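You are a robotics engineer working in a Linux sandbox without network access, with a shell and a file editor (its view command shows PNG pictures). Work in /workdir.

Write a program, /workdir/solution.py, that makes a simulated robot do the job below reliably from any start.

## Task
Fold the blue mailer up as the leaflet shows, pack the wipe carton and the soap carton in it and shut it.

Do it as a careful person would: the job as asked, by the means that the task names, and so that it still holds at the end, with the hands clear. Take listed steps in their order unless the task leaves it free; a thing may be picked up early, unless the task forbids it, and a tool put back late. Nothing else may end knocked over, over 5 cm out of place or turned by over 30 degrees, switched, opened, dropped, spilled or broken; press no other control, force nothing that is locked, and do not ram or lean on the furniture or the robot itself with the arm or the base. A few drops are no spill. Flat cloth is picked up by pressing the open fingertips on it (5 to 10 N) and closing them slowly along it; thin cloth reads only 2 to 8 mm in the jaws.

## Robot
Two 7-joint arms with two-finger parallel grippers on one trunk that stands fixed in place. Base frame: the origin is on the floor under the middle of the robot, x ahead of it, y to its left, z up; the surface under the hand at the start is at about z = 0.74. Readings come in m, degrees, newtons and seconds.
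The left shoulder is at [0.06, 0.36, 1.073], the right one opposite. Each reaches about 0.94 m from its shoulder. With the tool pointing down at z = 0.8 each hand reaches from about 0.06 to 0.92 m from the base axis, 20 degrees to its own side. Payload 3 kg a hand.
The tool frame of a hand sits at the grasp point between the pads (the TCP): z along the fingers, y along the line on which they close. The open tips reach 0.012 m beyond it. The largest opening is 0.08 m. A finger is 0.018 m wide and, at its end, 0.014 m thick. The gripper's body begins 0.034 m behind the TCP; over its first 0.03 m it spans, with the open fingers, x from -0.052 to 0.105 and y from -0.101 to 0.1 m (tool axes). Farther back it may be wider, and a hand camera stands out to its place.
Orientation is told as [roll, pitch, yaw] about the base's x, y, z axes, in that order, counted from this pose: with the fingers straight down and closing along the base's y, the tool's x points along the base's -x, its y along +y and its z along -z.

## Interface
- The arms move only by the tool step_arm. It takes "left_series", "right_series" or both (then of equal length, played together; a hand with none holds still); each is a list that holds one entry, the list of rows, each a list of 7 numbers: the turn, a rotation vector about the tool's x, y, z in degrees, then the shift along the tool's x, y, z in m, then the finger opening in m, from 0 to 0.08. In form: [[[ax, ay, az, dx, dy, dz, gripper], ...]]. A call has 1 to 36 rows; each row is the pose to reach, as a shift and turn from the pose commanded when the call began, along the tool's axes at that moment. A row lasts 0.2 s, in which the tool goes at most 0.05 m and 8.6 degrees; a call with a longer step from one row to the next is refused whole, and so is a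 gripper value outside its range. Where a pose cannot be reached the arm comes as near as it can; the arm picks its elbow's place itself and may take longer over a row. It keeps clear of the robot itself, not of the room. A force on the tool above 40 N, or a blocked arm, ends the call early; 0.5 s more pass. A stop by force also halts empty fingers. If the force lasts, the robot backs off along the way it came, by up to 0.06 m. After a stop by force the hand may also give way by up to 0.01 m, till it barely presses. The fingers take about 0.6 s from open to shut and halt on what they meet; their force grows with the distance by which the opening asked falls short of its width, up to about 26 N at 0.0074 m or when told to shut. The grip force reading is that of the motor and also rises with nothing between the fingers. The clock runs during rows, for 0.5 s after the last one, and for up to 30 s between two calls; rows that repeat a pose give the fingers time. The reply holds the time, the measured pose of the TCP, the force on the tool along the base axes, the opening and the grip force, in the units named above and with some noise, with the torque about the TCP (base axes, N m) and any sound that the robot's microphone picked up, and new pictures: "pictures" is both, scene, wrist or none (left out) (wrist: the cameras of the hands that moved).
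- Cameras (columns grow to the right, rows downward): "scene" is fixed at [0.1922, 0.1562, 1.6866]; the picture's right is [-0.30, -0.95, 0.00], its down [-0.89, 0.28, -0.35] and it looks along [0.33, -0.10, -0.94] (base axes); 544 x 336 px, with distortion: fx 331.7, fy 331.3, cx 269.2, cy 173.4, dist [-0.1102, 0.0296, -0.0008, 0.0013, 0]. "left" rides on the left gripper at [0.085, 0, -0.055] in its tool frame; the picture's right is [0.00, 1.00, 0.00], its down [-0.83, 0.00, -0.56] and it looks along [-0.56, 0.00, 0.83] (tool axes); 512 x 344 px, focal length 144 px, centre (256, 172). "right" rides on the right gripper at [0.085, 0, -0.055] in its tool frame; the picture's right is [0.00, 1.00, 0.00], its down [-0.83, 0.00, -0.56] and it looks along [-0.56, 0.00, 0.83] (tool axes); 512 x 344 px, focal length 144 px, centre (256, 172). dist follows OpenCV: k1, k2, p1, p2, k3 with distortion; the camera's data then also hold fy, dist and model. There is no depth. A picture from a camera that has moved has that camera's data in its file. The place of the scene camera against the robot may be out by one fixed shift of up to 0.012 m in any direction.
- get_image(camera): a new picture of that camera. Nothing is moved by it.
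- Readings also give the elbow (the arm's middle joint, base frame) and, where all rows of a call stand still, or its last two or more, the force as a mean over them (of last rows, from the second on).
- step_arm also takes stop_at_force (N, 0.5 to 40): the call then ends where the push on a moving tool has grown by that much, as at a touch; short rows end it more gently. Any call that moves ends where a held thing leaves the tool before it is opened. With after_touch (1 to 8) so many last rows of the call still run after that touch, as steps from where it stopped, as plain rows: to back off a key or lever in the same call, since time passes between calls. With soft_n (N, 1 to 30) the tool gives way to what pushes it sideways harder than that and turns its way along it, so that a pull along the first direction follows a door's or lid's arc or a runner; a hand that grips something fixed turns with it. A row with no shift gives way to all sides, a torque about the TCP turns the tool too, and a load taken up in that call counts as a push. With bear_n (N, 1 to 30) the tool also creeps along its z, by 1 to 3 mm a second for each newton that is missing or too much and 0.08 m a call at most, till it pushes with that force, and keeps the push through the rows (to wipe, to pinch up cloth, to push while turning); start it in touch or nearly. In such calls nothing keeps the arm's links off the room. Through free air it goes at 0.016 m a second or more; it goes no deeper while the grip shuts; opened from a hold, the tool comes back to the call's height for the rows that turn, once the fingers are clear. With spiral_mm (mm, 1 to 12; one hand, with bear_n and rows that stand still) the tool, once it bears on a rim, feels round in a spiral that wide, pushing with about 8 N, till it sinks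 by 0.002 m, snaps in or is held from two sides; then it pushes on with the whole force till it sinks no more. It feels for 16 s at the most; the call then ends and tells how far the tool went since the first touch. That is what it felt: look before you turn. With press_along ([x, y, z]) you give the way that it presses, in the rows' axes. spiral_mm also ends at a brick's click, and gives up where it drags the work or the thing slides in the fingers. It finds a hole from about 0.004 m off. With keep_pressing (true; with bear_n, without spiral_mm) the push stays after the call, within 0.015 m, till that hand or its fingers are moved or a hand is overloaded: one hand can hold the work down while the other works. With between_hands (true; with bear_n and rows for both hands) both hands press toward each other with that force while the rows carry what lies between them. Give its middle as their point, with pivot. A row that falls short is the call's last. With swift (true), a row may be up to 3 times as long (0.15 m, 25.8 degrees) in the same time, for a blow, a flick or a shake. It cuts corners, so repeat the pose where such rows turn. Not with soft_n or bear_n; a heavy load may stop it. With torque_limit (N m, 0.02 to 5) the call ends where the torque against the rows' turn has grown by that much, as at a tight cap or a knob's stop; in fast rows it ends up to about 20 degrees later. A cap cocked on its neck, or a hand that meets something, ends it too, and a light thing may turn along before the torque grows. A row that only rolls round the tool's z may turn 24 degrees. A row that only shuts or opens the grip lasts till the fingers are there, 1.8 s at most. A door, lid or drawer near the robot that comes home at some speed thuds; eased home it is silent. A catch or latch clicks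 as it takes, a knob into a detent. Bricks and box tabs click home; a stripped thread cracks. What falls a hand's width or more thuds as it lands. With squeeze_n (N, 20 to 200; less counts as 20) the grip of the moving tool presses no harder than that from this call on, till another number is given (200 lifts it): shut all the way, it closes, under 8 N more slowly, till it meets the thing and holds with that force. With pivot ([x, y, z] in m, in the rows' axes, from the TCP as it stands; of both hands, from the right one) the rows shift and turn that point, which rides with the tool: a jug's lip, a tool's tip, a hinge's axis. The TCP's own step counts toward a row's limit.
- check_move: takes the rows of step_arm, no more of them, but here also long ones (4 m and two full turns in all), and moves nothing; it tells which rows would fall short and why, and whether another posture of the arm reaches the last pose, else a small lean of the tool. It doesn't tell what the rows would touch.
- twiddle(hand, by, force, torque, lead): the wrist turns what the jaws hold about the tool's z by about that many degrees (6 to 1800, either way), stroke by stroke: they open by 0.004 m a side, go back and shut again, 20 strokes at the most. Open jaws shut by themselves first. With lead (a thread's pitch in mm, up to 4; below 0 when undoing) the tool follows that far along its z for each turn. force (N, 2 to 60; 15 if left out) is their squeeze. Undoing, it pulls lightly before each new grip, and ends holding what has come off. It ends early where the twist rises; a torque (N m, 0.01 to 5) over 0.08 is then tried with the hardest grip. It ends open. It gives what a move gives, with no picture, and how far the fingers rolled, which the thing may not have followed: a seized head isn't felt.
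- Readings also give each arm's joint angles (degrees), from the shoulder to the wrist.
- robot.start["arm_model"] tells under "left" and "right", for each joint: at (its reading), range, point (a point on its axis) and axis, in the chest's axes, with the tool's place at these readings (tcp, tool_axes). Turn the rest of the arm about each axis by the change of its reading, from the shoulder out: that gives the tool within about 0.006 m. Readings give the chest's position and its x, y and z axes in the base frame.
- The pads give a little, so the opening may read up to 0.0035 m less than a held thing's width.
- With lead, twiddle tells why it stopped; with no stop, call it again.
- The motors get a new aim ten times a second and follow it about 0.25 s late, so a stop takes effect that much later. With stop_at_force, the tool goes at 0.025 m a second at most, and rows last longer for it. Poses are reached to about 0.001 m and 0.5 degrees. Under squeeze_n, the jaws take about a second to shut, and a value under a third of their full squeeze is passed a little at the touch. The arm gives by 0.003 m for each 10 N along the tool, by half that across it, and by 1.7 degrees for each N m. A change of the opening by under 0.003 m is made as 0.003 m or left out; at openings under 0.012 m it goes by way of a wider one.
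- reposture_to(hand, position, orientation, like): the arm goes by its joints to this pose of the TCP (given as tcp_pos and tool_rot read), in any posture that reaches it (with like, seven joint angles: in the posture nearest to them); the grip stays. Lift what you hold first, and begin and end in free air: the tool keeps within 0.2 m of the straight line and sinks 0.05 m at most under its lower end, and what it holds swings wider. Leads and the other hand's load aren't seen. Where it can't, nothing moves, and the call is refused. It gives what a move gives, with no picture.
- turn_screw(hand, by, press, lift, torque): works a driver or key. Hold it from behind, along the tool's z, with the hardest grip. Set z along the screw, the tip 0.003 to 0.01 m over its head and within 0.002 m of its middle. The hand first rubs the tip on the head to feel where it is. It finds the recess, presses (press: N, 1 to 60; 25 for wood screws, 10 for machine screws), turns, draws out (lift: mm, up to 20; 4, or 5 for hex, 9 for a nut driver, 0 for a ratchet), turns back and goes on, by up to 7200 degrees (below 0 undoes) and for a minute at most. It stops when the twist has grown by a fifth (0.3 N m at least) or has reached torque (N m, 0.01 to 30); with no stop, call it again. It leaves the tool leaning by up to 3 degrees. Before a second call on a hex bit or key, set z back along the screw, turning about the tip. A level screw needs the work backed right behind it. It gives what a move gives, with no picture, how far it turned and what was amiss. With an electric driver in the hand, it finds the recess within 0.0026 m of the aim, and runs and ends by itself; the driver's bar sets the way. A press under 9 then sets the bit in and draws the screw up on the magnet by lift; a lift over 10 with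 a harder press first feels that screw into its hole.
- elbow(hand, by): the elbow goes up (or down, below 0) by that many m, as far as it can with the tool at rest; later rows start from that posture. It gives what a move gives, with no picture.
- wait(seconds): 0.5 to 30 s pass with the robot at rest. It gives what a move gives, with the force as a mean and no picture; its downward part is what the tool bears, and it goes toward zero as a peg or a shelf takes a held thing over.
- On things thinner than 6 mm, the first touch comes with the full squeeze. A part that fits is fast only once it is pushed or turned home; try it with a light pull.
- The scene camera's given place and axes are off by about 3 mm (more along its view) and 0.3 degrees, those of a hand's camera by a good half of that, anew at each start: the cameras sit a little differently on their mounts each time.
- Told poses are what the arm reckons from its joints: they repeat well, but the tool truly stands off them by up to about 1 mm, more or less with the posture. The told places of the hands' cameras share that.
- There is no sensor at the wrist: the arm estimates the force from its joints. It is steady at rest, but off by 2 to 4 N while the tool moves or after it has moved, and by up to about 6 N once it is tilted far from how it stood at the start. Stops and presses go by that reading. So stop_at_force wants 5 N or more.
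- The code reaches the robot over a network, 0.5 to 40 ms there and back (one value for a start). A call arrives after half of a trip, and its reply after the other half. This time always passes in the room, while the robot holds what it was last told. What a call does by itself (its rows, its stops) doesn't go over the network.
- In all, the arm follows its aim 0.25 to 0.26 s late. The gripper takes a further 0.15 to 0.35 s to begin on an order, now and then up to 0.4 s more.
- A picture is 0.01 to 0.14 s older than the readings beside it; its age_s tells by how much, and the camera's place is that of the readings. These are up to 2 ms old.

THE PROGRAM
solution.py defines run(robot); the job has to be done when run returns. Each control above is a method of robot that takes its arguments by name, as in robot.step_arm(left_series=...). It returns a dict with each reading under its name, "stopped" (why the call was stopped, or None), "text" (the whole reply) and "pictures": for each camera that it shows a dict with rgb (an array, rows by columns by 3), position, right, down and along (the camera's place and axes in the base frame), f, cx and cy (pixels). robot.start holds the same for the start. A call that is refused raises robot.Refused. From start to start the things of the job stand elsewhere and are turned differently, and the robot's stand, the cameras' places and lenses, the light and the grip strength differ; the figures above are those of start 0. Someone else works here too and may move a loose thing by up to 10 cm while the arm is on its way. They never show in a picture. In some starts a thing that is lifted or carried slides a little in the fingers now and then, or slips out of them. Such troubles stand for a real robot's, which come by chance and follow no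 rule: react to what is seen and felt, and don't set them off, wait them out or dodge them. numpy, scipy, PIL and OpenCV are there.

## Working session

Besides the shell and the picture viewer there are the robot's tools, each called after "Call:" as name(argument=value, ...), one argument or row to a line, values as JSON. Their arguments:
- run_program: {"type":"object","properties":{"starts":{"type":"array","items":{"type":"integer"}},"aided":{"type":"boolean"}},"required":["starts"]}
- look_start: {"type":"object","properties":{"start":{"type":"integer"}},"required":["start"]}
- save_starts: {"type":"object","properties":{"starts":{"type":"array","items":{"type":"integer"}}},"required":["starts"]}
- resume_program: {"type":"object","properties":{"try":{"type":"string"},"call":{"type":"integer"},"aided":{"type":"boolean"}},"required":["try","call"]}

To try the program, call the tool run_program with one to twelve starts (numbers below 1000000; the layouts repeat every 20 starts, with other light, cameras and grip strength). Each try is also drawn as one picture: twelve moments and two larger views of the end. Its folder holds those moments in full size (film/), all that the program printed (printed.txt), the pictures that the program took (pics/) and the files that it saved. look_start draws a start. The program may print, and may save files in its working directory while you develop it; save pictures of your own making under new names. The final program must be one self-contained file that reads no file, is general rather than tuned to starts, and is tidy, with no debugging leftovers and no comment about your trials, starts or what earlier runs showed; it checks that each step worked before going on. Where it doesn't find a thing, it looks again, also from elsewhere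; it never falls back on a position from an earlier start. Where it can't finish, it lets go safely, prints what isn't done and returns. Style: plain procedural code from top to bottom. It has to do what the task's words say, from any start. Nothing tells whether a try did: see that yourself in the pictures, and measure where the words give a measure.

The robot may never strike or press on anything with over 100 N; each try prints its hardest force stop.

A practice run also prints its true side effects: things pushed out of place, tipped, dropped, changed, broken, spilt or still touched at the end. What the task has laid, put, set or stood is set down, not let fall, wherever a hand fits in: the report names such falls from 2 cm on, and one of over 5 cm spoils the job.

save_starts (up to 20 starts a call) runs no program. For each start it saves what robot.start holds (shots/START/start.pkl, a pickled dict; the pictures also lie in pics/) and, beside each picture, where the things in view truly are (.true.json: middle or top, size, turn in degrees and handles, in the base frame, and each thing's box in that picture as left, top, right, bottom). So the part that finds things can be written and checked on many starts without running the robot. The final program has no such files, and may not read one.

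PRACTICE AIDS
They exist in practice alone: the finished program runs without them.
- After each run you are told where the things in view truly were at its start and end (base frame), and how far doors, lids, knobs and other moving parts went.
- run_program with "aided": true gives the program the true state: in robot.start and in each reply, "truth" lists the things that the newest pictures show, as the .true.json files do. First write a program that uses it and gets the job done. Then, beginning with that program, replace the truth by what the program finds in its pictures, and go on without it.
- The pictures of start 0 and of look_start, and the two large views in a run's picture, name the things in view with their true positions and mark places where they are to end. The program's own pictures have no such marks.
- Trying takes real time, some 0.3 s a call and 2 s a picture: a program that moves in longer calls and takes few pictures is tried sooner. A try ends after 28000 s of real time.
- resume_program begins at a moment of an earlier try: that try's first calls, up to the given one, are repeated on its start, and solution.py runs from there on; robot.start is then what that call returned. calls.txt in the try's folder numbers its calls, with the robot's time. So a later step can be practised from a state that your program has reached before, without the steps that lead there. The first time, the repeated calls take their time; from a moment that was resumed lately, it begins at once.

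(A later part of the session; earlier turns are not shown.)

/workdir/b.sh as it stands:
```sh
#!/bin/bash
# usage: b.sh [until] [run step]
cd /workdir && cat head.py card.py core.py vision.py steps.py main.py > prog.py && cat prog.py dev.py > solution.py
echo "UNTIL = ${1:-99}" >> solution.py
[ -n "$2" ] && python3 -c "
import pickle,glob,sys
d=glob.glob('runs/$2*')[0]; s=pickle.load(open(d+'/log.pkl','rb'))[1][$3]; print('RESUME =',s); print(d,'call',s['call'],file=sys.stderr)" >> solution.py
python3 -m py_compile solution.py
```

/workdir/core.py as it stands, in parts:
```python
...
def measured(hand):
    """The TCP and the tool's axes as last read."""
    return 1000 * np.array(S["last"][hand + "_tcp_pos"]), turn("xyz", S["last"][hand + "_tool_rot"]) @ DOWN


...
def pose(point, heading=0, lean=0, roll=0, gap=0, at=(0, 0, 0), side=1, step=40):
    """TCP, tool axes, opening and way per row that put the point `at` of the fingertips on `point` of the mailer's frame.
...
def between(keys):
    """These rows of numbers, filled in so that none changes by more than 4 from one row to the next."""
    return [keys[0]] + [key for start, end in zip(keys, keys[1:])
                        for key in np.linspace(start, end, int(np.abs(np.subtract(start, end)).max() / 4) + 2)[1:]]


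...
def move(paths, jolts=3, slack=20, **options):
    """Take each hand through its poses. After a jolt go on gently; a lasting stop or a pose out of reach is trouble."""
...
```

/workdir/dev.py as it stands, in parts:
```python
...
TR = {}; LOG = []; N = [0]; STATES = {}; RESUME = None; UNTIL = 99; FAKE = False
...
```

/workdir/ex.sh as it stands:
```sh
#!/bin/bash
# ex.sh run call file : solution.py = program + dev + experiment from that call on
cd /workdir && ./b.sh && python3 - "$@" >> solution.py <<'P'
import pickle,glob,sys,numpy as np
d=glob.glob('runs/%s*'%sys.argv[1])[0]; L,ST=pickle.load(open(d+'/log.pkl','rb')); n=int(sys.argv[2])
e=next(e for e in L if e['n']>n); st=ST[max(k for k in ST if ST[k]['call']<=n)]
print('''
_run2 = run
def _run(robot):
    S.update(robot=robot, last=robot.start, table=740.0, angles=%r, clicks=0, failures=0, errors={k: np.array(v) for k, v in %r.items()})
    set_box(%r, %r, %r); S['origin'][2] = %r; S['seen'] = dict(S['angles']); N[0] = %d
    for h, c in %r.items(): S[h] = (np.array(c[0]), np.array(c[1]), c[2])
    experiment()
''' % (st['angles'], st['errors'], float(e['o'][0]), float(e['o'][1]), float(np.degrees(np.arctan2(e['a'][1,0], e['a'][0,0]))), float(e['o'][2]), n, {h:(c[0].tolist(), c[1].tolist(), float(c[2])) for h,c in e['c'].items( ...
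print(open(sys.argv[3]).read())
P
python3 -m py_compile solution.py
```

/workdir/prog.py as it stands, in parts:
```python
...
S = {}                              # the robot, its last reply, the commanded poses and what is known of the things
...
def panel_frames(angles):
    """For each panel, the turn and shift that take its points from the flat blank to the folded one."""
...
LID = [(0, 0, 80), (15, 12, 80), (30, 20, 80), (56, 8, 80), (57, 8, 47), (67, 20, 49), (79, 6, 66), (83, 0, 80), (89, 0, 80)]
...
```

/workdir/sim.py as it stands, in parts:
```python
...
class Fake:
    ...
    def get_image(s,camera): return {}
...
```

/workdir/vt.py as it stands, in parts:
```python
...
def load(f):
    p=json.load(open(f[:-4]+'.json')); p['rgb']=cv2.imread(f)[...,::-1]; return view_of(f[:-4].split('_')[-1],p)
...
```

```bash
cd /workdir; tail -9 runs/075_start309/notes.txt; echo; python3 lg.py 075_start309 368 396 fw bw l tf llw rlw box | cut -c1-240; ls runs/075_start309/pics | grep png | tail -12 | tr '\n' ' '; echo; python3 lg.py 075_start329 372 396 fw bw l tf llw rlw box | cut -c1-240; cat t22.py
```

```text
10 bend tuck flap @303 t592
   315 [446  -1   0] e [0.5 1.5 0.1] q0.84 c2
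   344 [446   0   0] e [0.2 0.8 0.2] tf 88/91 q0.91 c2
11 bend left wing @344 t678
   358 [446   0   0] e [0.1 0.9 0. ] llw 98/90 q0.86 c2
12 bend right wing @358 t718
   375 [446  -1   0] e [-0.3  1.2 -0.1] rlw 125/91 q0.82 c1
13 shut lid @375 t768
   394 [424  -1   0] e [-0.9  1.9  0.3] l 90/52 q0.88 c0
368 end_wing:1029 R33,-55,117 e-0.8,-0.1,0.5 F-4,2,4 w0.0 fw=89.3 bw=89.8 l=-1.9 tf=91.1 llw=90.3 rlw=155.9 box -0,-1,2 -0 t0 
369 end_wing:1029 R10,-88,117 e-0.0,0.5,0.3 F-3,3,3 w0.0 fw=89.2 bw=89.6 l=-0.6 tf=91.1 llw=90.3 rlw=101.7 box -0,-1,2 -0 t0 
370 end_wing:1030 R9,-195,143 e-0.4,0.0,0.3 F-4,3,2 w0.0 fw=89.2 bw=89.6 l=-0.6 tf=91.1 llw=90.3 rlw=90.7 box -0,-1,2 -0 t0 
371 ave_front:997 L-90,200,130 e-0.2,-0.4,-0.3 F-0,-2,0 w80.0 fw=89.6 bw=89.6 l=-0.6 tf=91.1 llw=90.3 rlw=90.7 box -0,-2,1 -0 t0 
372 park:205 L-20,250,160 e0.1,0.3,-0.3 F-1,-1,1 w80.0 R-19,-250,160 e0.7,-0.3,0.0 F1,0,-1 w80.0 fw=89.6 bw=89.6 l=-0.6 tf=91.1 llw=90.3 rlw=90.7 box -0,-2,1 -0 t0 
376 shut_lid:1046 L31,10,230 e-0.2,-0.5,-0.0 F-1,0,0 w80.0 fw=89.6 bw=89.6 l=-0.6 tf=91.1 llw=90.3 rlw=90.7 box 0,-1,1 0 t0 
379 shut_lid:1048 L25,10,144 e0.6,-0.5,1.6 F-0,-1,4 w80.0 fw=89.6 bw=89.8 l=-0.6 tf=91.1 llw=90.3 rlw=90.7 box 0,-0,1 0 t0 
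380 shut_lid:1050 L25,10,144 e0.5,-0.4,1.5 F-0,-1,3 w80.0 fw=89.6 bw=89.8 l=-0.6 tf=91.1 llw=90.3 rlw=90.7 box 0,-0,1 0 t0 
381 shut_lid:1050 L6,10,134 e0.8,-0.1,1.9 F1,-0,4 w80.0 fw=89.6 bw=91.2 l=-0.6 tf=91.1 llw=90.3 rlw=90.7 box -1,-0,1 0 t0 
382 shut_lid:1050 L-12,10,123 e0.4,-0.2,3.9 F-0,-0,7 w80.0 fw=89.6 bw=91.2 l=-0.6 tf=91.1 llw=90.3 rlw=90.7 box -5,-0,1 1 t0 
383 shut_lid:1050 L-40,10,105 e0.7,-0.3,1.3 F0,-1,3 w80.0 fw=89.6 bw=91.2 l=-0.6 tf=90.8 llw=90.2 rlw=90.6 box -8,-1,1 1 t0 
384 shut_lid:1050 L-25,9,105 e-0.7,-0.7,0.6 F-4,-1,3 w46.5 fw=89.6 bw=91.2 l=-0.6 tf=134.0 llw=90.2 rlw=90.6 box -19,-2,1 0 t0 
385 shut_lid:1050 L-31,10,88 e0.0,-0.3,0.7 F-2,-2,2 w48.4 fw=89.6 bw=91.2 l=-0.6 tf=131.9 llw=90.2 rlw=90.6 box -16,-2,1 0 t0 
386 shut_lid:1050 L-45,10,78 e0.7,-0.2,1.3 F-0,-3,4 w66.4 fw=89.6 bw=91.2 l=-0.6 tf=102.4 llw=90.1 rlw=90.5 box -18,-2,1 0 t0 
387 shut_lid:1050 L-53,10,76 e0.4,-0.1,0.9 F1,-1,2 w80.0 fw=89.6 bw=91.2 l=-0.6 tf=98.8 llw=90.1 rlw=90.5 box -21,-2,1 0 t0 
388 shut_lid:1050 L-54,10,71 e0.2,-0.4,4.5 F-1,-0,12 w80.0 fw=89.6 bw=91.2 l=-0.6 tf=96.1 llw=90.1 rlw=90.5 box -21,-2,1 0 t0 
389 shut_lid:1051 L-53,10,70 e1.0,-0.4,9.1 F-4,2,22 w79.7 fw=89.6 bw=90.6 l=-0.6 tf=95.4 llw=90.1 rlw=90.5 box -21,-2,1 0 t0 
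390 shut_lid:1052 L-54,9,169 e0.5,-0.6,-0.2 F-0,-1,-1 w80.0 fw=89.6 bw=91.1 l=-0.6 tf=90.9 llw=90.1 rlw=90.5 box -21,-2,1 0 t0 
391 park:205 L-19,250,160 e1.0,-0.4,-0.2 F-1,-1,-1 w80.0 R-20,-249,160 e-0.2,0.5,-0.1 F1,-0,-0 w80.0 fw=89.6 bw=91.1 l=-0.6 tf=90.9 llw=90.1 rlw=90.5 box -21,-2,1 0 t0 
395 run:1181 fw=89.6 bw=91.1 l=51.5 tf=90.9 llw=90.1 rlw=90.5 box 1,-2,1 -0 t0 
390_scene.png 395_left.png 396_scene.png 405_left.png 406_right.png 407_scene.png 409_right.png 410_scene.png 424_left.png 425_right.png 426_scene.png 428_scene.png 
374 shut_lid:1046 L32,10,230 e0.6,-0.3,0.1 F1,-2,-0 w80.1 fw=90.2 bw=89.6 l=-0.7 tf=81.7 llw=89.2 rlw=90.6 box 1,0,1 -0 t0 
377 shut_lid:1048 L25,10,145 e0.5,0.1,2.0 F2,-0,4 w80.1 fw=90.2 bw=89.7 l=1.7 tf=89.3 llw=89.2 rlw=90.6 box 1,0,1 -0 t0 
378 shut_lid:1050 L25,10,145 e0.5,0.1,2.0 F2,-0,4 w80.1 fw=90.2 bw=89.8 l=1.7 tf=89.3 llw=89.2 rlw=90.6 box 1,0,1 -0 t0 
379 shut_lid:1050 L6,10,134 e1.1,-0.4,1.8 F1,-0,8 w80.1 fw=90.2 bw=91.2 l=13.0 tf=89.3 llw=89.2 rlw=90.6 box 1,0,1 -0 t0 
380 shut_lid:1050 L-12,9,123 e0.7,-0.5,3.8 F3,-0,8 w80.1 fw=90.2 bw=91.2 l=24.8 tf=89.3 llw=89.1 rlw=90.6 box -3,-1,1 1 t0 
381 shut_lid:1050 L-39,9,106 e1.1,-0.6,2.7 F3,1,6 w80.1 fw=90.2 bw=91.2 l=47.9 tf=90.6 llw=89.1 rlw=90.6 box -9,0,1 1 t0 
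382 shut_lid:1050 L-25,10,106 e-0.4,-0.1,1.2 F-2,1,6 w46.6 fw=90.2 bw=91.2 l=47.0 tf=133.6 llw=89.1 rlw=90.5 box -17,-1,1 -0 t0 
383 shut_lid:1050 L-31,10,88 e0.2,-0.2,0.8 F3,-1,4 w47.7 fw=90.2 bw=91.2 l=60.4 tf=132.3 llw=89.1 rlw=90.5 box -15,-1,1 -0 t0 
384 shut_lid:1050 L-46,10,78 e0.1,-0.2,1.1 F2,1,5 w66.7 fw=90.2 bw=91.2 l=74.2 tf=101.6 llw=89.1 rlw=90.5 box -17,-1,1 -0 t0 
385 shut_lid:1050 L-53,9,76 e1.2,-0.7,0.8 F2,-2,4 w80.1 fw=90.1 bw=91.2 l=79.5 tf=98.6 llw=89.1 rlw=90.5 box -17,-1,1 -0 t0 
386 shut_lid:1050 L-54,9,69 e0.5,-0.5,2.0 F3,-3,5 w80.1 fw=89.5 bw=91.2 l=86.3 tf=94.9 llw=89.1 rlw=90.5 box -18,-1,1 -0 t0 
387 shut_lid:1051 L-54,10,64 e0.3,-0.4,2.9 F1,-3,7 w80.1 fw=89.2 bw=91.2 l=90.9 tf=90.4 llw=89.1 rlw=90.5 box -18,-1,1 -0 t0 
388 shut_lid:1052 L-54,10,169 e0.8,-0.2,0.0 F1,-1,-1 w80.1 fw=89.2 bw=91.2 l=90.8 tf=90.4 llw=89.1 rlw=90.5 box -18,-1,1 -0 t0 
389 park:205 L-20,250,161 e0.4,-0.1,0.5 F1,-1,-1 w80.1 R-20,-250,159 e0.2,-0.0,-0.6 F-1,-0,-2 w80.1 fw=89.2 bw=91.2 l=90.8 tf=90.4 llw=89.1 rlw=90.5 box -18,-1,1 -0 t0 
393 run:1181 fw=89.2 bw=91.2 l=90.8 tf=90.4 llw=89.1 rlw=90.5 box -0,-1,1 -0 t0 
"""t22.py run step : overlay at the last look of a step"""
from vt import *
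def looks(d):
    """groups of left,right,scene pictures that follow a park"""
    calls=[l.split() for l in open(d+'/calls.txt')]; fs=sorted(glob.glob(d+'/pics/*.png'))[3:]
    ns=[int(c[0]) for c in calls if c[-1]=='get_image']; out={}
    for i in range(len(fs)-2):
        if [f[:-4].split('_')[-1] for f in fs[i:i+3]]==['left','right','scene'] and ns[i+2]-ns[i]==2: out[ns[i+2]]=fs[i:i+3]
    return out
def setup(d,k):
    L,ST=pickle.load(open(d+'/log.pkl','rb')); st=ST[k]; S['errors']={c:np.array(v) for c,v in st['errors'].items()}; S['angles']=st['angles']; set_box(*st['box']); return L,ST
if __name__=='__main__':
    d=glob.glob('runs/%s*'%sys.argv[1])[0]; k=int(sys.argv[2]); L,ST=setup(d,k); lk=looks(d)
    n=max(n for n in lk if k+1 not in ST or n<=ST[k+1]['call']); vs=[load(f) for f in lk[n]]
    if k+1 in ST: set_box(*ST[k+1]['box'])
    a=S['angles']|eval(sys.argv[3]); p=np.r_[S['origin'][:2],S['heading']]
    sheet([draw(v,slabs(p,a))[:,200:824] for v in vs],3)
```

```bash
cd /workdir && python3 lg.py 075_start312 268 315 soap | cut -c1-200
```

```text
268 pack:942 R202,-259,33 e0.1,0.2,0.6 F1,-1,2 w80.0 soap 209,-260,9 168 t0 
270 pack:947 R201,-258,6 e-0.2,0.1,0.1 F-1,-1,2 w80.0 soap 209,-260,9 168 t0 
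271 carry:935 R201,-258,6 e-0.2,0.1,0.1 F-0,-1,2 w51.6 soap 209,-260,9 168 t0 
274 carry:935 R-27,-275,90 e0.7,-0.2,-0.1 F0,-0,-1 w51.6 soap -19,-275,91 180 t0 
278 carry:935 R-21,-122,90 e-23.2,-87.9,66.6 F1,-1,1 w28.2 soap -15,-158,9 179 t0 thud
279 pack:957 R-21,-123,99 e0.2,-0.6,0.5 F1,-1,1 w0.0 soap -15,-158,9 179 t0 
280 get_clear:210 L-20,250,160 e-0.6,0.7,0.1 F0,-1,-1 w80.0 R-21,-123,98 e0.1,0.0,-0.1 F1,-1,1 w19.9 soap -15,-158,9 179 t0 
281 get_clear:213 L-20,251,280 e0.0,0.8,0.3 F-0,-0,-2 w80.0 soap -15,-158,9 179 t0 
282 get_clear:213 R-20,-250,280 e-0.0,-0.3,0.1 F0,-1,0 w80.0 soap -15,-158,9 179 t0 
283 park:205 L-21,251,160 e-1.1,0.8,0.1 F-1,-1,-0 w80.0 R-19,-250,161 e0.7,-0.2,0.6 F-0,-2,2 w80.0 soap -15,-158,9 179 t0 
287 de_mailer:663 L-65,36,109 e-1.0,0.8,-0.7 F1,-2,-1 w49.9 soap -14,-159,9 179 t0 
290 de_mailer:665 L-65,36,39 e-0.6,0.7,-0.7 F-0,-2,-2 w49.9 R-20,-251,270 e-0.3,-0.5,0.4 F1,-1,1 w80.0 soap -14,-159,9 179 t0 
291 de_mailer:666 L-64,36,40 e-0.4,0.8,-0.1 F-1,-2,-1 w2.7 soap -14,-159,9 179 t0 
292 de_mailer:669 L-65,36,40 e-0.6,1.4,0.1 F-1,-1,-1 w2.7 R-20,-250,271 e0.2,-0.1,0.7 F1,-1,0 w80.0 soap -14,-264,9 179 t0 
293 de_mailer:670 L-65,36,40 e-0.5,1.3,0.1 F-1,-2,-1 w50.4 soap -14,-264,9 179 t0 
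294 de_mailer:671 L-64,36,109 e-0.4,0.8,-0.7 F0,-0,-2 w50.4 soap -14,-264,9 179 t0 
295 park:205 L-20,251,160 e-0.3,1.2,0.2 F-1,-1,-1 w80.0 R-20,-250,160 e0.0,-0.1,0.3 F1,-1,-0 w80.0 soap -14,-264,9 179 t0 
299 pack:940 R-21,-274,130 e-0.0,0.6,0.3 F1,-1,2 w80.0 soap -13,-263,9 179 t0 
300 pack:942 R-21,-258,111 e-0.0,0.1,0.5 F-0,-1,1 w80.0 soap -13,-263,9 179 t0 
302 pack:942 R-21,-264,61 e0.1,-0.3,0.5 F1,-2,2 w80.0 soap -13,-263,9 179 t0 
304 pack:942 R-21,-264,33 e-0.1,-0.3,0.5 F0,-1,1 w80.0 soap -13,-263,9 179 t0 
306 pack:947 R-21,-264,6 e0.1,-0.9,0.2 F1,-2,1 w80.0 soap -13,-263,9 179 t0 
307 carry:935 R-21,-263,6 e-0.1,-0.5,0.2 F2,-1,0 w51.6 soap -13,-262,9 179 t0 
310 carry:935 R-28,-275,90 e-0.1,-0.4,0.0 F0,-1,1 w45.9 soap -18,-274,9 179 t0 
311 pack:957 R-28,-275,98 e0.0,-0.1,-0.2 F0,-1,1 w0.0 soap -18,-274,9 179 t0 
312 get_clear:210 L-19,251,160 e0.0,0.0,0.0 F-0,-1,-1 w80.0 R-28,-275,98 e0.0,0.0,0.0 F0,-1,1 w19.9 soap -18,-274,9 179 t0 
313 get_clear:213 L-19,250,280 e0.6,-0.3,0.1 F-0,-1,-1 w80.0 soap -18,-274,9 179 t0 
314 get_clear:213 R-21,-250,280 e-0.7,-0.1,-0.1 F-0,-1,0 w80.0 soap -18,-274,9 179 t0 
315 park:205 L-20,250,159 e0.3,-0.2,-0.7 F0,-1,-1 w80.0 R-19,-250,160 e0.8,-0.1,0.0 F1,-2,1 w80.0 soap -18,-274,9 179 t0 
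```

```bash
cd /workdir && cat > t32.py <<'E'
"""wipe carton's place in the mailer, whenever it changes"""
import pickle,glob,sys,numpy as np
from scipy.spatial.transform import Rotation as Rot
for d in sorted(glob.glob('runs/'+sys.argv[1])):
    L,ST=pickle.load(open(d+'/log.pkl','rb')); last=None; o=[]
    if 9 not in ST: continue
    for e in L:
        if e['n']<ST[9]['call']-8: continue
        b,w=e['tr']['blue mailer'],e['tr']['wipe carton']; A=Rot.from_euler('z',b['yaw']+90,degrees=True).as_matrix().T
        p=1000*A@(np.array(w['centre'])-b['centre']); k=max(k for k in ST if ST[k]['call']<e['n'])
        if last is None or abs(p[:2]-last).max()>1.3:
            o.append('%d/%d %s %.1f,%.0f,%.0f'%(k,e['n'],[x for x in e['w'] if not x.startswith('move')][0].split(':')[0][:6],p[0],p[1],(w['yaw']-b['yaw'])%180-90)); last=p[:2]
    print(d[5:8],d[14:],' | '.join(o))
E
python3 t32.py '07[45]*'; python3 lg.py 075_start309 266 316 wipe box l bw | grep -v "park\|get_ready" | cut -c1-220 | sed -n '1,9p;24,40p'; python3 t22.py 075_start309 13 "{'lid':90}"
```

```text
074 300 8/244 carry 3.0,35,1 | 13/368 shut_l 4.0,37,1
074 301 8/275 carry 3.6,35,1 | 13/390 shut_l 4.0,37,1
074 302 8/278 carry 4.1,33,1 | 13/404 shut_l 4.0,35,1
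074 303 8/279 carry 3.0,33,0 | 13/384 shut_l 4.6,35,0
074 304 8/287 carry 3.6,33,0 | 13/392 shut_l 4.0,35,1
074 305 8/268 carry 2.7,33,1 | 9/279 slide_ 4.3,33,0 | 13/385 shut_l 3.6,35,0
074 306 8/240 carry 4.4,33,0 | 13/366 shut_l 4.6,35,0
074 307 8/243 carry 4.0,33,0 | 13/340 shut_l 4.0,35,1
074 308 8/253 carry 2.4,32,1 | 13/349 shut_l 4.0,33,1 | 13/352 shut_l 5.4,34,0
074 309 8/243 carry 2.8,34,2 | 10/290 bend_t -1.3,12,4 | 10/291 bend_t -0.6,8,2
074 310 8/266 carry 2.8,35,0 | 9/277 slide_ 4.8,35,0 | 11/340 bend_w 3.2,35,1 | 12/356 leave_ 4.8,34,0 | 13/369 shut_l 4.7,36,0
074 311 8/234 carry 3.4,33,1 | 13/330 shut_l 5.0,34,0
075 309 8/257 carry 3.4,35,1 | 13/384 shut_l -3.0,37,0
075 312 8/241 carry 3.0,33,0 | 9/291 slide_ 4.4,33,0 | 11/384 bend_w 3.0,33,0 | 13/418 shut_l 5.0,32,0 | 13/419 shut_l 5.0,34,0
075 313 8/296 carry 3.0,34,0 | 10/332 slide_ 5.0,33,0 | 11/368 bend_w 3.0,34,0 | 12/387 bend_w 5.0,33,0 | 13/401 shut_l 4.6,35,0
075 314 8/251 carry 3.6,34,1 | 13/345 shut_l 4.3,36,0
075 315 8/233 carry 3.0,33,1 | 13/340 shut_l 4.6,33,0 | 13/341 shut_l 3.2,34,0 | 13/345 shut_l 4.6,35,1
075 316 8/291 carry 2.4,34,0 | 9/302 slide_ 4.4,34,0 | 13/420 shut_l 5.0,36,0
075 317 8/263 carry 4.4,34,0 | 13/363 shut_l 5.0,36,0
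075 318 8/257 carry 2.6,33,0 | 9/268 slide_ 4.6,33,0 | 9/269 slide_ 3.0,33,1 | 10/305 slide_ 4.6,34,0 | 11/347 bend_w 3.0,33,1 | 13/381 shut_l 4.6,34,0
075 319 8/236 carry 1.9,32,1 | 12/340 leave_ 3.9,32,1
075 329 8/252 carry 4.4,35,1 | 11/349 bend_w 3.0,35,0 | 13/380 shut_l 4.6,36,0 | 13/382 shut_l 2.0,36,0
267 de_mailer:663 L-64,36,110 e-0.1,0.5,-0.3 F-1,-1,-0 w50.1 wipe 4,34,12 1 t0 box -1,-1,1 0 t0 l=0.5 bw=89.3 
270 de_mailer:665 L-64,34,40 e-0.3,-0.5,-0.4 F-2,0,0 w50.1 R-20,-250,270 e0.2,0.3,-0.1 F1,1,-0 w79.7 wipe 4,34,12 1 t0 box -1,-1,1 0 t0 l=0.5 bw=89.3 
271 de_mailer:666 L-64,35,40 e-0.1,-0.0,-0.4 F-1,0,-0 w2.7 wipe 4,34,12 1 t0 box 0,-1,2 0 t0 l=0.5 bw=89.4 
272 de_mailer:669 L-64,35,40 e0.0,0.2,-0.2 F-1,-1,-1 w2.7 R-20,-250,270 e0.3,0.0,-0.2 F1,-1,1 w79.7 wipe 3,34,12 1 t0 box 0,-1,2 0 t0 l=0.5 bw=89.4 
273 de_mailer:670 L-64,35,40 e0.2,0.1,-0.3 F-1,-1,-1 w49.7 wipe 3,34,12 1 t0 box 0,-1,1 0 t0 l=0.5 bw=89.4 
274 de_mailer:671 L-64,35,110 e-0.4,0.2,0.3 F-1,-1,-2 w49.7 wipe 3,34,12 1 t0 box 0,-1,1 0 t0 l=0.5 bw=89.4 
282 pack:940 R120,-271,130 e0.1,0.6,0.0 F1,-0,-1 w79.7 wipe 2,33,12 1 t0 box -1,-1,1 -0 t0 l=0.5 bw=89.4 
283 pack:942 R120,-253,109 e0.0,-0.0,-0.7 F2,-0,0 w79.7 wipe 2,33,12 1 t0 box -1,-1,1 -0 t0 l=0.5 bw=89.4 
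285 pack:942 R117,-253,60 e0.7,0.3,0.2 F-0,0,1 w79.7 wipe 2,33,12 1 t0 box -1,-1,1 -0 t0 l=0.5 bw=89.4 
```

View /workdir/v/a.png

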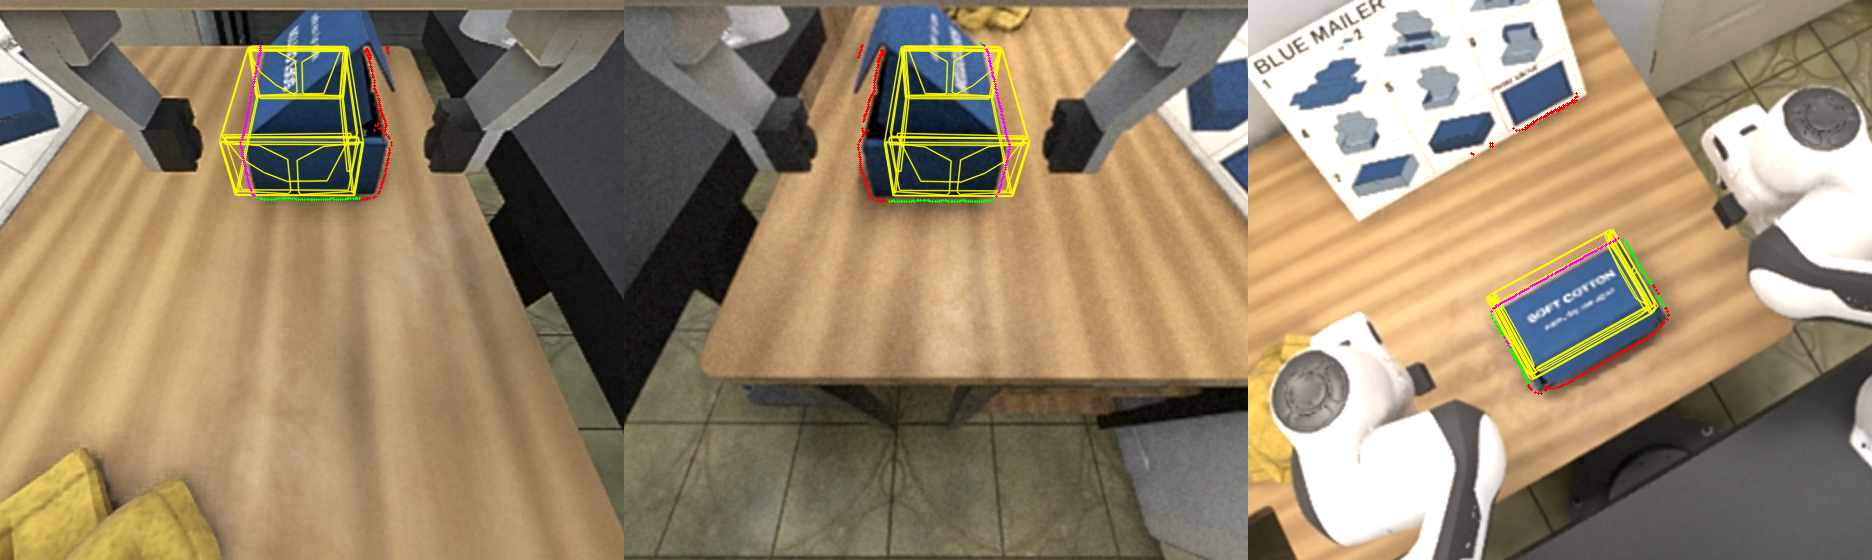

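```bash
cd /workdir && cat > x1.py <<'E'
def at(angle, roll, gap, step=8):
    axes, shift = panel_frames(dict(back=90.5, lid=angle))["lid"]
    return pose(axes @ [205, 10, -1.5] + shift, -90, 0, roll, gap, (0, gap / 2, 0), 1, step)
def show(t, pic=False):
    if pic: S['robot'].get_image(camera='right')
    b, w = TR['blue mailer'], TR['wipe carton']; A = S['axes'].T
    print(np.round(t), 'F', A @ S['last']['left_ft_force'], 'e', A@(measured('left')[0]-S['left'][0]), 'box', A @ (1000*np.array(b['centre'])-S['origin']), b.get('tilt'), 'wipe %.0f' % (1000*A @ (np.array(w['centre'])-b['centre']))[0], *['%s=%s' % (k, TR.get(k)) for k in ('l','tf','bw')])
def experiment():
    move({'right': [pose((-20, 260, 120), -90, 35, gap=80, side=-1)]})
    for c in ('scene', 'right'): S['robot'].get_image(camera=c)
    keys = [(0, 0, 80)] + LID
    place, *rest = at(*keys[0], 15)
    move({"left": [(place + S["axes"] @ [7, 0, 9], *rest), at(*keys[0], 2)]}); show(0, 1)
    for pair in zip(keys, keys[1:]):
        if pair[0][0] in (30, 56):
            for i, key in enumerate(between(pair)[1:]):
                move({'left': [at(*key)]}); show(key, i % 2 == 0)
        else:
            move({"left": [at(*key) for key in between(pair)]}); show(pair[1], 1)
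E
./ex.sh 075_start309 378 x1.py
```

```text
(no output)
```

Call:
resume_program(
  try="075_start309",
  call=378,
  aided=true,
)

```text
start 309: the program ran to its end; ended at 824 s after 46 calls; force stops 6, the hardest at 48 N; side effects: mailer left inner is still touched; picture: runs/076_start309/film.png
truly, at the start (base frame, m): blue mailer middle [0.39, 0.02, 0.741], turned -96.0 degrees; wipe carton middle [0.553, 0.263, 0.749], turned 18.0 degrees; blue mailer inside top [0.394, 0.019, 0.743], turned -96.0 degrees; soap carton middle [0.586, -0.223, 0.749], turned 156.0 degrees; blue mailer right back ear middle [0.469, -0.119, 0.741], turned to 0.0 degrees (shut 90.0, open 0.0); blue mailer right lid wing middle [0.566, -0.117, 0.741], turned to 0.0 degrees (shut 90.0, open 0.0); yellow t-shirt middle [0.521, 0.45, 0.772], its own corners (two of the hem, then the upper outer ends) [[0.442, 0.445, 0.741], [0.514, 0.454, 0.741], [0.57, 0.351, 0.741], [0.466, 0.526, 0.741]], the middle of its top edge [0.605, 0.427, 0.745], 20% lying open; blue mailer right wall top middle [0.371, -0.149, 0.741], turned to 0.0 degrees (shut 90.0, open 0.0); blue mailer right inner wall middle [0.367, -0.183, 0.741], turned to 0.0 degrees (shut 90.0, open 0.0); blue mailer right outer wall middle [0.375, -0.115, 0.741], turned to 0.0 degrees (shut 90.0, open 0.0); blue mailer lid middle [0.578, -0.002, 0.741], turned to -0.0 degrees (shut 90.0, open 0.0); blue mailer back wall middle [0.485, 0.009, 0.741], turned to -0.0 degrees (shut 90.0, open 0.0); blue mailer left inner wall middle [0.413, 0.222, 0.741], turned to 0.0 degrees (shut 90.0, open 0.0); blue mailer left back ear middle [0.498, 0.137, 0.741], turned to 0.0 degrees (shut 90.0, open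 0.0); blue mailer left wall top middle [0.409, 0.188, 0.741], turned to 0.0 degrees (shut 90.0, open 0.0); blue mailer tuck flap middle [0.668, -0.012, 0.741], turned to -0.0 degrees (shut 90.0, open 0.0)
truly, at the end (base frame, m): blue mailer middle [0.427, -0.064, 0.741], turned -100.0 degrees; wipe carton middle [0.434, -0.019, 0.77], turned -6.0 degrees; blue mailer inside top [0.431, -0.065, 0.743], turned -100.0 degrees; soap carton middle [0.439, -0.08, 0.752], turned 172.0 degrees; blue mailer left inner wall middle [0.45, 0.063, 0.804], turned to 87.5 degrees (shut 90.0, open 0.0); blue mailer left wall top middle [0.455, 0.087, 0.784], turned to 21.7 degrees (shut 90.0, open 0.0); blue mailer left outer wall middle [0.45, 0.062, 0.762], turned to 39.2 degrees (shut 90.0, open 0.0); blue mailer left front ear middle [0.405, 0.046, 0.777], turned to 81.4 degrees (shut 90.0, open 0.0); blue mailer left back ear middle [0.501, 0.028, 0.782], turned to 82.0 degrees (shut 90.0, open 0.0); blue mailer right lid wing middle [0.515, -0.184, 0.861], turned to 64.4 degrees (shut 90.0, open 0.0); blue mailer right inner wall middle [0.392, -0.265, 0.742], turned to 0.0 degrees (shut 90.0, open 0.0); blue mailer right back ear middle [0.464, -0.177, 0.782], turned to 81.4 degrees (shut 90.0, open 0.0); blue mailer right wall top middle [0.398, -0.231, 0.742], turned to 0.1 degrees (shut 90.0, open 0.0); blue mailer left lid wing middle [0.572, 0.027, 0.852], turned to -0.5 degrees (shut 90.0, open 0.0); blue mailer right outer wall middle [0.404, -0.197, 0.742], turned to 0.1 degrees (shut 90.0, open 0.0); blue mailer right front ear middle [0.368, -0.16, 0.777], turned to 81.2 degrees (shut 90.0, open 0.0)
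truly, parts that move: blue mailer right back ear turns from 90 (shut) to 0 (open) degrees: 0 at the start, -1.2 to 143.8 on the way, 81.4 at the end; blue mailer right lid wing turns from 90 (shut) to 0 (open) degrees: 0 at the start, 0 to 116.2 on the way, 64.4 at the end; blue mailer right wall top turns from 90 (shut) to 0 (open) degrees: 0 at the start, -0.4 to 0.8 on the way, 0.1 at the end; blue mailer right inner wall turns from 90 (shut) to 0 (open) degrees: 0 at the start, 0 to 0.6 on the way, 0 at the end; blue mailer right outer wall turns from 90 (shut) to 0 (open) degrees: 0 at the start, 0 to 2.3 on the way, 0.1 at the end; blue mailer lid turns from 90 (shut) to 0 (open) degrees: -0 at the start, -0.2 to 12.5 on the way, 5.6 at the end; blue mailer back wall turns from 90 (shut) to 0 (open) degrees: -0 at the start, -0 to 136.7 on the way, 76.5 at the end; blue mailer left inner wall turns from 90 (shut) to 0 (open) degrees: 0 at the start, 0 to 113 on the way, 87.5 at the end
[53.2 41.3 -2.6] box [-17.6 -63.2   1. ] 0 wipe 7 l=5.6 tf=1.0 bw=None
[ 0  0 80] F [-0.6 -0.9  1.7] e [53.3 41.3 -2.5] box [-17.6 -63.2   1. ] 0 wipe 7 l=5.6 tf=1.0 bw=None
[15 12 80] F [ 0.5 -0.3 -0.2] e [54.7 49.5 -2.3] box [-17.6 -63.2   1. ] 0 wipe 7 l=5.6 tf=1.0 bw=None
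[30 20 80] F [-0.1  0.5 -1.1] e [56.5 57.1 -2.6] box [-17.6 -63.2   1. ] 0 wipe 7 l=5.6 tf=1.0 bw=None
[34. 18. 80.] F [-0.9  0.2 -0.8] e [57.2 58.8 -2.9] box [-17.6 -63.2   1. ] 0 wipe 7 l=5.6 tf=1.0 bw=None
[37. 17. 80.] F [-0.7  0.2 -0.5] e [57.3 60.2 -2.7] box [-17.6 -63.2   1. ] 0 wipe 7 l=5.6 tf=1.0 bw=None
[41. 15. 80.] F [-0.3  0.2 -0.1] e [57.9 62.3 -2.5] box [-17.6 -63.2   1. ] 0 wipe 7 l=5.6 tf=1.0 bw=None
[45. 13. 80.] F [-1.6 -0.1  0.6] e [57.7 63.6 -3. ] box [-17.6 -63.2   1. ] 0 wipe 7 l=5.6 tf=1.0 bw=None
[49. 11. 80.] F [-1.   0.4  1.6] e [58.4 64.5 -2.6] box [-17.6 -63.2   1. ] 0 wipe 7 l=5.6 tf=1.0 bw=None
[52. 10. 80.] F [-1.  -0.4  0.6] e [58.4 66.4 -2.4] box [-17.6 -63.2   1. ] 0 wipe 7 l=5.6 tf=1.0 bw=None
[56.  8. 80.] F [-1.3 -0.  -0.5] e [58.8 67.2 -2.7] box [-17.6 -63.2   1. ] 0 wipe 7 l=5.6 tf=1.0 bw=None
[56.  8. 76.] F [-1.  -0.1 -0.1] e [58.5 66.5 -2.6] box [-17.6 -63.2   1. ] 0 wipe 7 l=5.6 tf=1.0 bw=None
[56.  8. 73.] F [-1.4  0.5 -0.1] e [58.2 65.7 -2.9] box [-17.6 -63.2   1. ] 0 wipe 7 l=5.6 tf=1.0 bw=None
[56.  8. 69.] F [-1.3  0.3 -0.5] e [58.1 65.6 -3. ] box [-17.6 -63.2   1. ] 0 wipe 7 l=5.6 tf=1.0 bw=None
[56.  8. 65.] F [-1.7  0.4 -0.9] e [58.3 64.7 -3. ] box [-17.6 -63.2   1. ] 0 wipe 7 l=5.6 tf=1.0 bw=None
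[57.  8. 62.] F [-1.6  0.6 -0.8] e [58.  63.9 -3.2] box [-17.6 -63.2   1. ] 0 wipe 7 l=5.6 tf=1.0 bw=None
[57.  8. 58.] F [-1.7 -0.1 -0.7] e [57.5 63.1 -2.8] box [-17.6 -63.2   1. ] 0 wipe 7 l=5.6 tf=1.0 bw=None
[57.  8. 54.] F [-1.7 -0.1 -0.4] e [57.3 63.  -3. ] box [-17.6 -63.2   1. ] 0 wipe 7 l=5.6 tf=1.0 bw=None
[57.  8. 51.] F [-1.8 -0.5 -0.1] e [57.4 61.5 -3.1] box [-17.6 -63.2   1. ] 0 wipe 7 l=5.6 tf=1.0 bw=None
[57.  8. 47.] F [-1.8 -0.6 -0.2] e [57.4 61.3 -3. ] box [-17.6 -63.2   1. ] 0 wipe 7 l=5.6 tf=1.0 bw=None
[67 20 49] F [-1.  -1.  -0.8] e [58.9 65.8 -2.5] box [-17.6 -63.2   1. ] 0 wipe 7 l=5.6 tf=1.0 bw=None
[79  6 66] F [-0.9 -0.4 -0.4] e [59.4 70.7 -2.2] box [-17.6 -63.2   1. ] 0 wipe 7 l=5.6 tf=1.0 bw=None
[83  0 80] F [-0.8 -0.2  0.1] e [59.6 73.4 -2.4] box [-17.6 -63.2   1. ] 0 wipe 7 l=5.6 tf=1.0 bw=None
[89  0 80] F [-0.4 -0.5  0.7] e [60.1 73.7 -2.4] box [-17.6 -63.2   1. ] 0 wipe 7 l=5.6 tf=1.0 bw=None
lid 5.6 5.6
```

```bash
cd /workdir && ./b.sh && cat > t33.py <<'E'
"""tuck tip against the front fingertip, before and after the squeeze"""
import pickle,glob,sys,numpy as np
from scipy.spatial.transform import Rotation as Rot
for d in sorted(glob.glob('runs/'+sys.argv[1])):
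    L,ST=pickle.load(open(d+'/log.pkl','rb'))
    E=[e for e in L if any(w.startswith('shut_lid') for w in e['w']) and not any(w.startswith('get_ready') for w in e['w'])]
    if not E: continue
    i=next(i for i,e in enumerate(E) if e['r']['left_width']<0.075); j=next(i for i,e in enumerate(E) if e['r']['left_width']<0.052); o=[]
    for e in E[i-1:j+2]:
        A=e['a'].T; t=e['tr']; c=lambda n:A@(1000*np.array(t[n]['centre'])-e['o']); R=A@Rot.from_euler('xyz',e['r']['left_tool_rot'],degrees=True).as_matrix()
        tip=A@(1000*np.array(e['r']['left_tcp_pos'])-e['o'])-12*R[:,2]-500*e['r']['left_width']*R[:,1]
        b=c('blue mailer')[0]; p=np.array([b+64,1.5]); a=0
        for n,l in(('bw',63),('l',124.5),('tf',57.5)): a+=np.radians(t[n]); p=p+l*np.array([np.cos(a),np.sin(a)])
        o.append('box%3.0f l%3.0f tf%4.0f tuck %3.0f,%3.0f-finger %3.0f,%3.0f w%2.0f'%(b,t['l'],t['tf'],p[0]-b,p[1],*(p-tip[[0,2]]),c('wipe carton')[0]-b))
    print(d[14:],' | '.join(o))
E
python3 t33.py '07[145]*'
```

```text
283 box -6 l -1 tf  91 tuck   4,187-finger  78, 89 w 5 | box-14 l -1 tf 130 tuck  18,151-finger  53, 50 w 4 | box-14 l -1 tf 131 tuck  19,151-finger  57, 70 w 4
285 box -7 l -1 tf  90 tuck   4,188-finger  76, 90 w 3 | box-13 l -1 tf 130 tuck  18,152-finger  53, 50 w 4 | box-14 l -1 tf 129 tuck  17,152-finger  57, 72 w 4
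286 box -9 l -1 tf  91 tuck   4,187-finger  75, 89 w 3 | box-18 l -1 tf 134 tuck  20,149-finger  50, 46 w 4 | box-16 l -1 tf 132 tuck  19,150-finger  56, 70 w 4
289 box -5 l -1 tf  91 tuck   4,188-finger  79, 90 w 4 | box-12 l -1 tf 130 tuck  18,152-finger  53, 50 w 3 | box-12 l -1 tf 128 tuck  16,153-finger  58, 74 w 4
290 box -8 l -1 tf  91 tuck   4,188-finger  76, 90 w 4 | box-13 l -1 tf 131 tuck  18,151-finger  54, 50 w 3 | box-14 l -1 tf 130 tuck  18,151-finger  58, 72 w 4
299 box -8 l -1 tf  91 tuck   4,188-finger  75, 89 w 5 | box-18 l -1 tf 136 tuck  22,147-finger  50, 44 w 4 | box-15 l -1 tf 132 tuck  19,150-finger  57, 70 w 4
300 box-11 l -1 tf  93 tuck   4,186-finger  74, 87 w 3 | box-18 l -1 tf 134 tuck  21,149-finger  50, 46 w 4 | box-16 l -1 tf 131 tuck  18,151-finger  56, 71 w 4
301 box -9 l -1 tf  90 tuck   4,188-finger  74, 89 w 4 | box-18 l -1 tf 134 tuck  20,149-finger  51, 46 w 4 | box-16 l -1 tf 133 tuck  20,150-finger  57, 70 w 4
302 box -8 l -1 tf  91 tuck   5,188-finger  75, 89 w 4 | box-14 l -1 tf  91 tuck   5,188-finger  37, 85 w 4 | box-14 l -1 tf  91 tuck   5,188-finger  44,108 w 4
303 box -6 l -1 tf  91 tuck   4,188-finger  77, 89 w 4 | box-11 l -1 tf 128 tuck  17,153-finger  54, 52 w 3 | box-11 l -1 tf 128 tuck  17,153-finger  59, 73 w 3
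304 box -7 l 51 tf  90 tuck -71, 96-finger   2, -2 w 4 | box-14 l 49 tf 130 tuck -32, 87-finger   2,-15 w 4 | box-14 l 60 tf 129 tuck -36, 68-finger   3,-12 w 4
305 box -9 l -1 tf  91 tuck   4,188-finger  74, 89 w 4 | box-15 l -1 tf 132 tuck  20,150-finger  52, 48 w 3 | box-15 l -1 tf 132 tuck  19,150-finger  57, 70 w 3
306 box -9 l -1 tf  88 tuck   4,190-finger  74, 92 w 4 | box-12 l -1 tf  88 tuck   4,190-finger  40, 89 w 4 | box-13 l -1 tf  88 tuck   4,190-finger  45,111 w 4
307 box -8 l 50 tf  91 tuck -70, 97-finger   1, -2 w 4 | box-17 l 47 tf 133 tuck -29, 90-finger   2,-11 w 4 | box-15 l 60 tf 132 tuck -33, 69-finger   4,-11 w 4
308 box -9 l 50 tf  91 tuck -70, 97-finger   1, -2 w 3 | box-15 l 49 tf  91 tuck -69, 99-finger -37, -3 w 4 | box-14 l 59 tf  91 tuck -73, 75-finger -28, -3 w 3
310 box -6 l -1 tf  91 tuck   4,188-finger  77, 89 w 3 | box-18 l -1 tf 135 tuck  21,148-finger  50, 46 w 4 | box-15 l -1 tf 131 tuck  18,151-finger  57, 72 w 4
311 box -9 l -1 tf  91 tuck   5,188-finger  74, 89 w 4 | box-15 l -1 tf 132 tuck  20,150-finger  53, 48 w 3 | box-15 l -1 tf 130 tuck  18,152-finger  57, 72 w 3
309 box -8 l -1 tf  91 tuck   4,188-finger  75, 89 w 4 | box-19 l -1 tf 134 tuck  20,149-finger  50, 47 w-3 | box-16 l -1 tf 132 tuck  19,150-finger  57, 70 w-4
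312 box -6 l 52 tf  89 tuck -72, 94-finger   2, -4 w 4 | box-14 l 49 tf 132 tuck -31, 86-finger   2,-16 w 5 | box-14 l 60 tf 129 tuck -37, 67-finger   3,-13 w 5
313 box -9 l 50 tf  91 tuck -69, 97-finger   1, -1 w 4 | box-13 l 49 tf 130 tuck -33, 86-finger   2,-15 w 4 | box-13 l 61 tf 131 tuck -34, 67-finger   5,-13 w 4
314 box -7 l 50 tf  91 tuck -70, 97-finger   1, -2 w 3 | box-13 l 49 tf 132 tuck -31, 86-finger   3,-16 w 3 | box-13 l 60 tf 129 tuck -36, 68-finger   4,-13 w 3
315 box-11 l -1 tf  92 tuck   4,187-finger  72, 88 w 2 | box-18 l -1 tf 134 tuck  21,148-finger  51, 47 w 3 | box-17 l -1 tf 132 tuck  19,150-finger  57, 71 w 3
316 box -9 l 51 tf  90 tuck -70, 96-finger   1, -3 w 4 | box-15 l 49 tf 132 tuck -31, 87-finger   2,-15 w 4 | box-15 l 60 tf 133 tuck -33, 68-finger   5,-12 w 4
317 box -9 l -1 tf  91 tuck   4,188-finger  75, 89 w 3 | box-15 l -1 tf  91 tuck   4,188-finger  38, 86 w 4 | box-15 l -1 tf  91 tuck   4,188-finger  43,107 w 4
318 box -6 l -0 tf  90 tuck   4,188-finger  78, 89 w 4 | box-14 l -0 tf 130 tuck  18,151-finger  52, 49 w 4 | box-13 l -0 tf 125 tuck  15,155-finger  58, 76 w 4
319 box -8 l -1 tf  90 tuck   4,189-finger  75, 90 w 4 | box-14 l -1 tf 130 tuck  18,151-finger  51, 50 w 4 | box-15 l -1 tf 132 tuck  19,151-finger  56, 71 w 4
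329 box -9 l 48 tf  91 tuck -69,102-finger   1,  2 w 3 | box-17 l 47 tf 134 tuck -28, 90-finger   2,-12 w 2 | box-15 l 60 tf 132 tuck -33, 68-finger   5,-12 w 2
```

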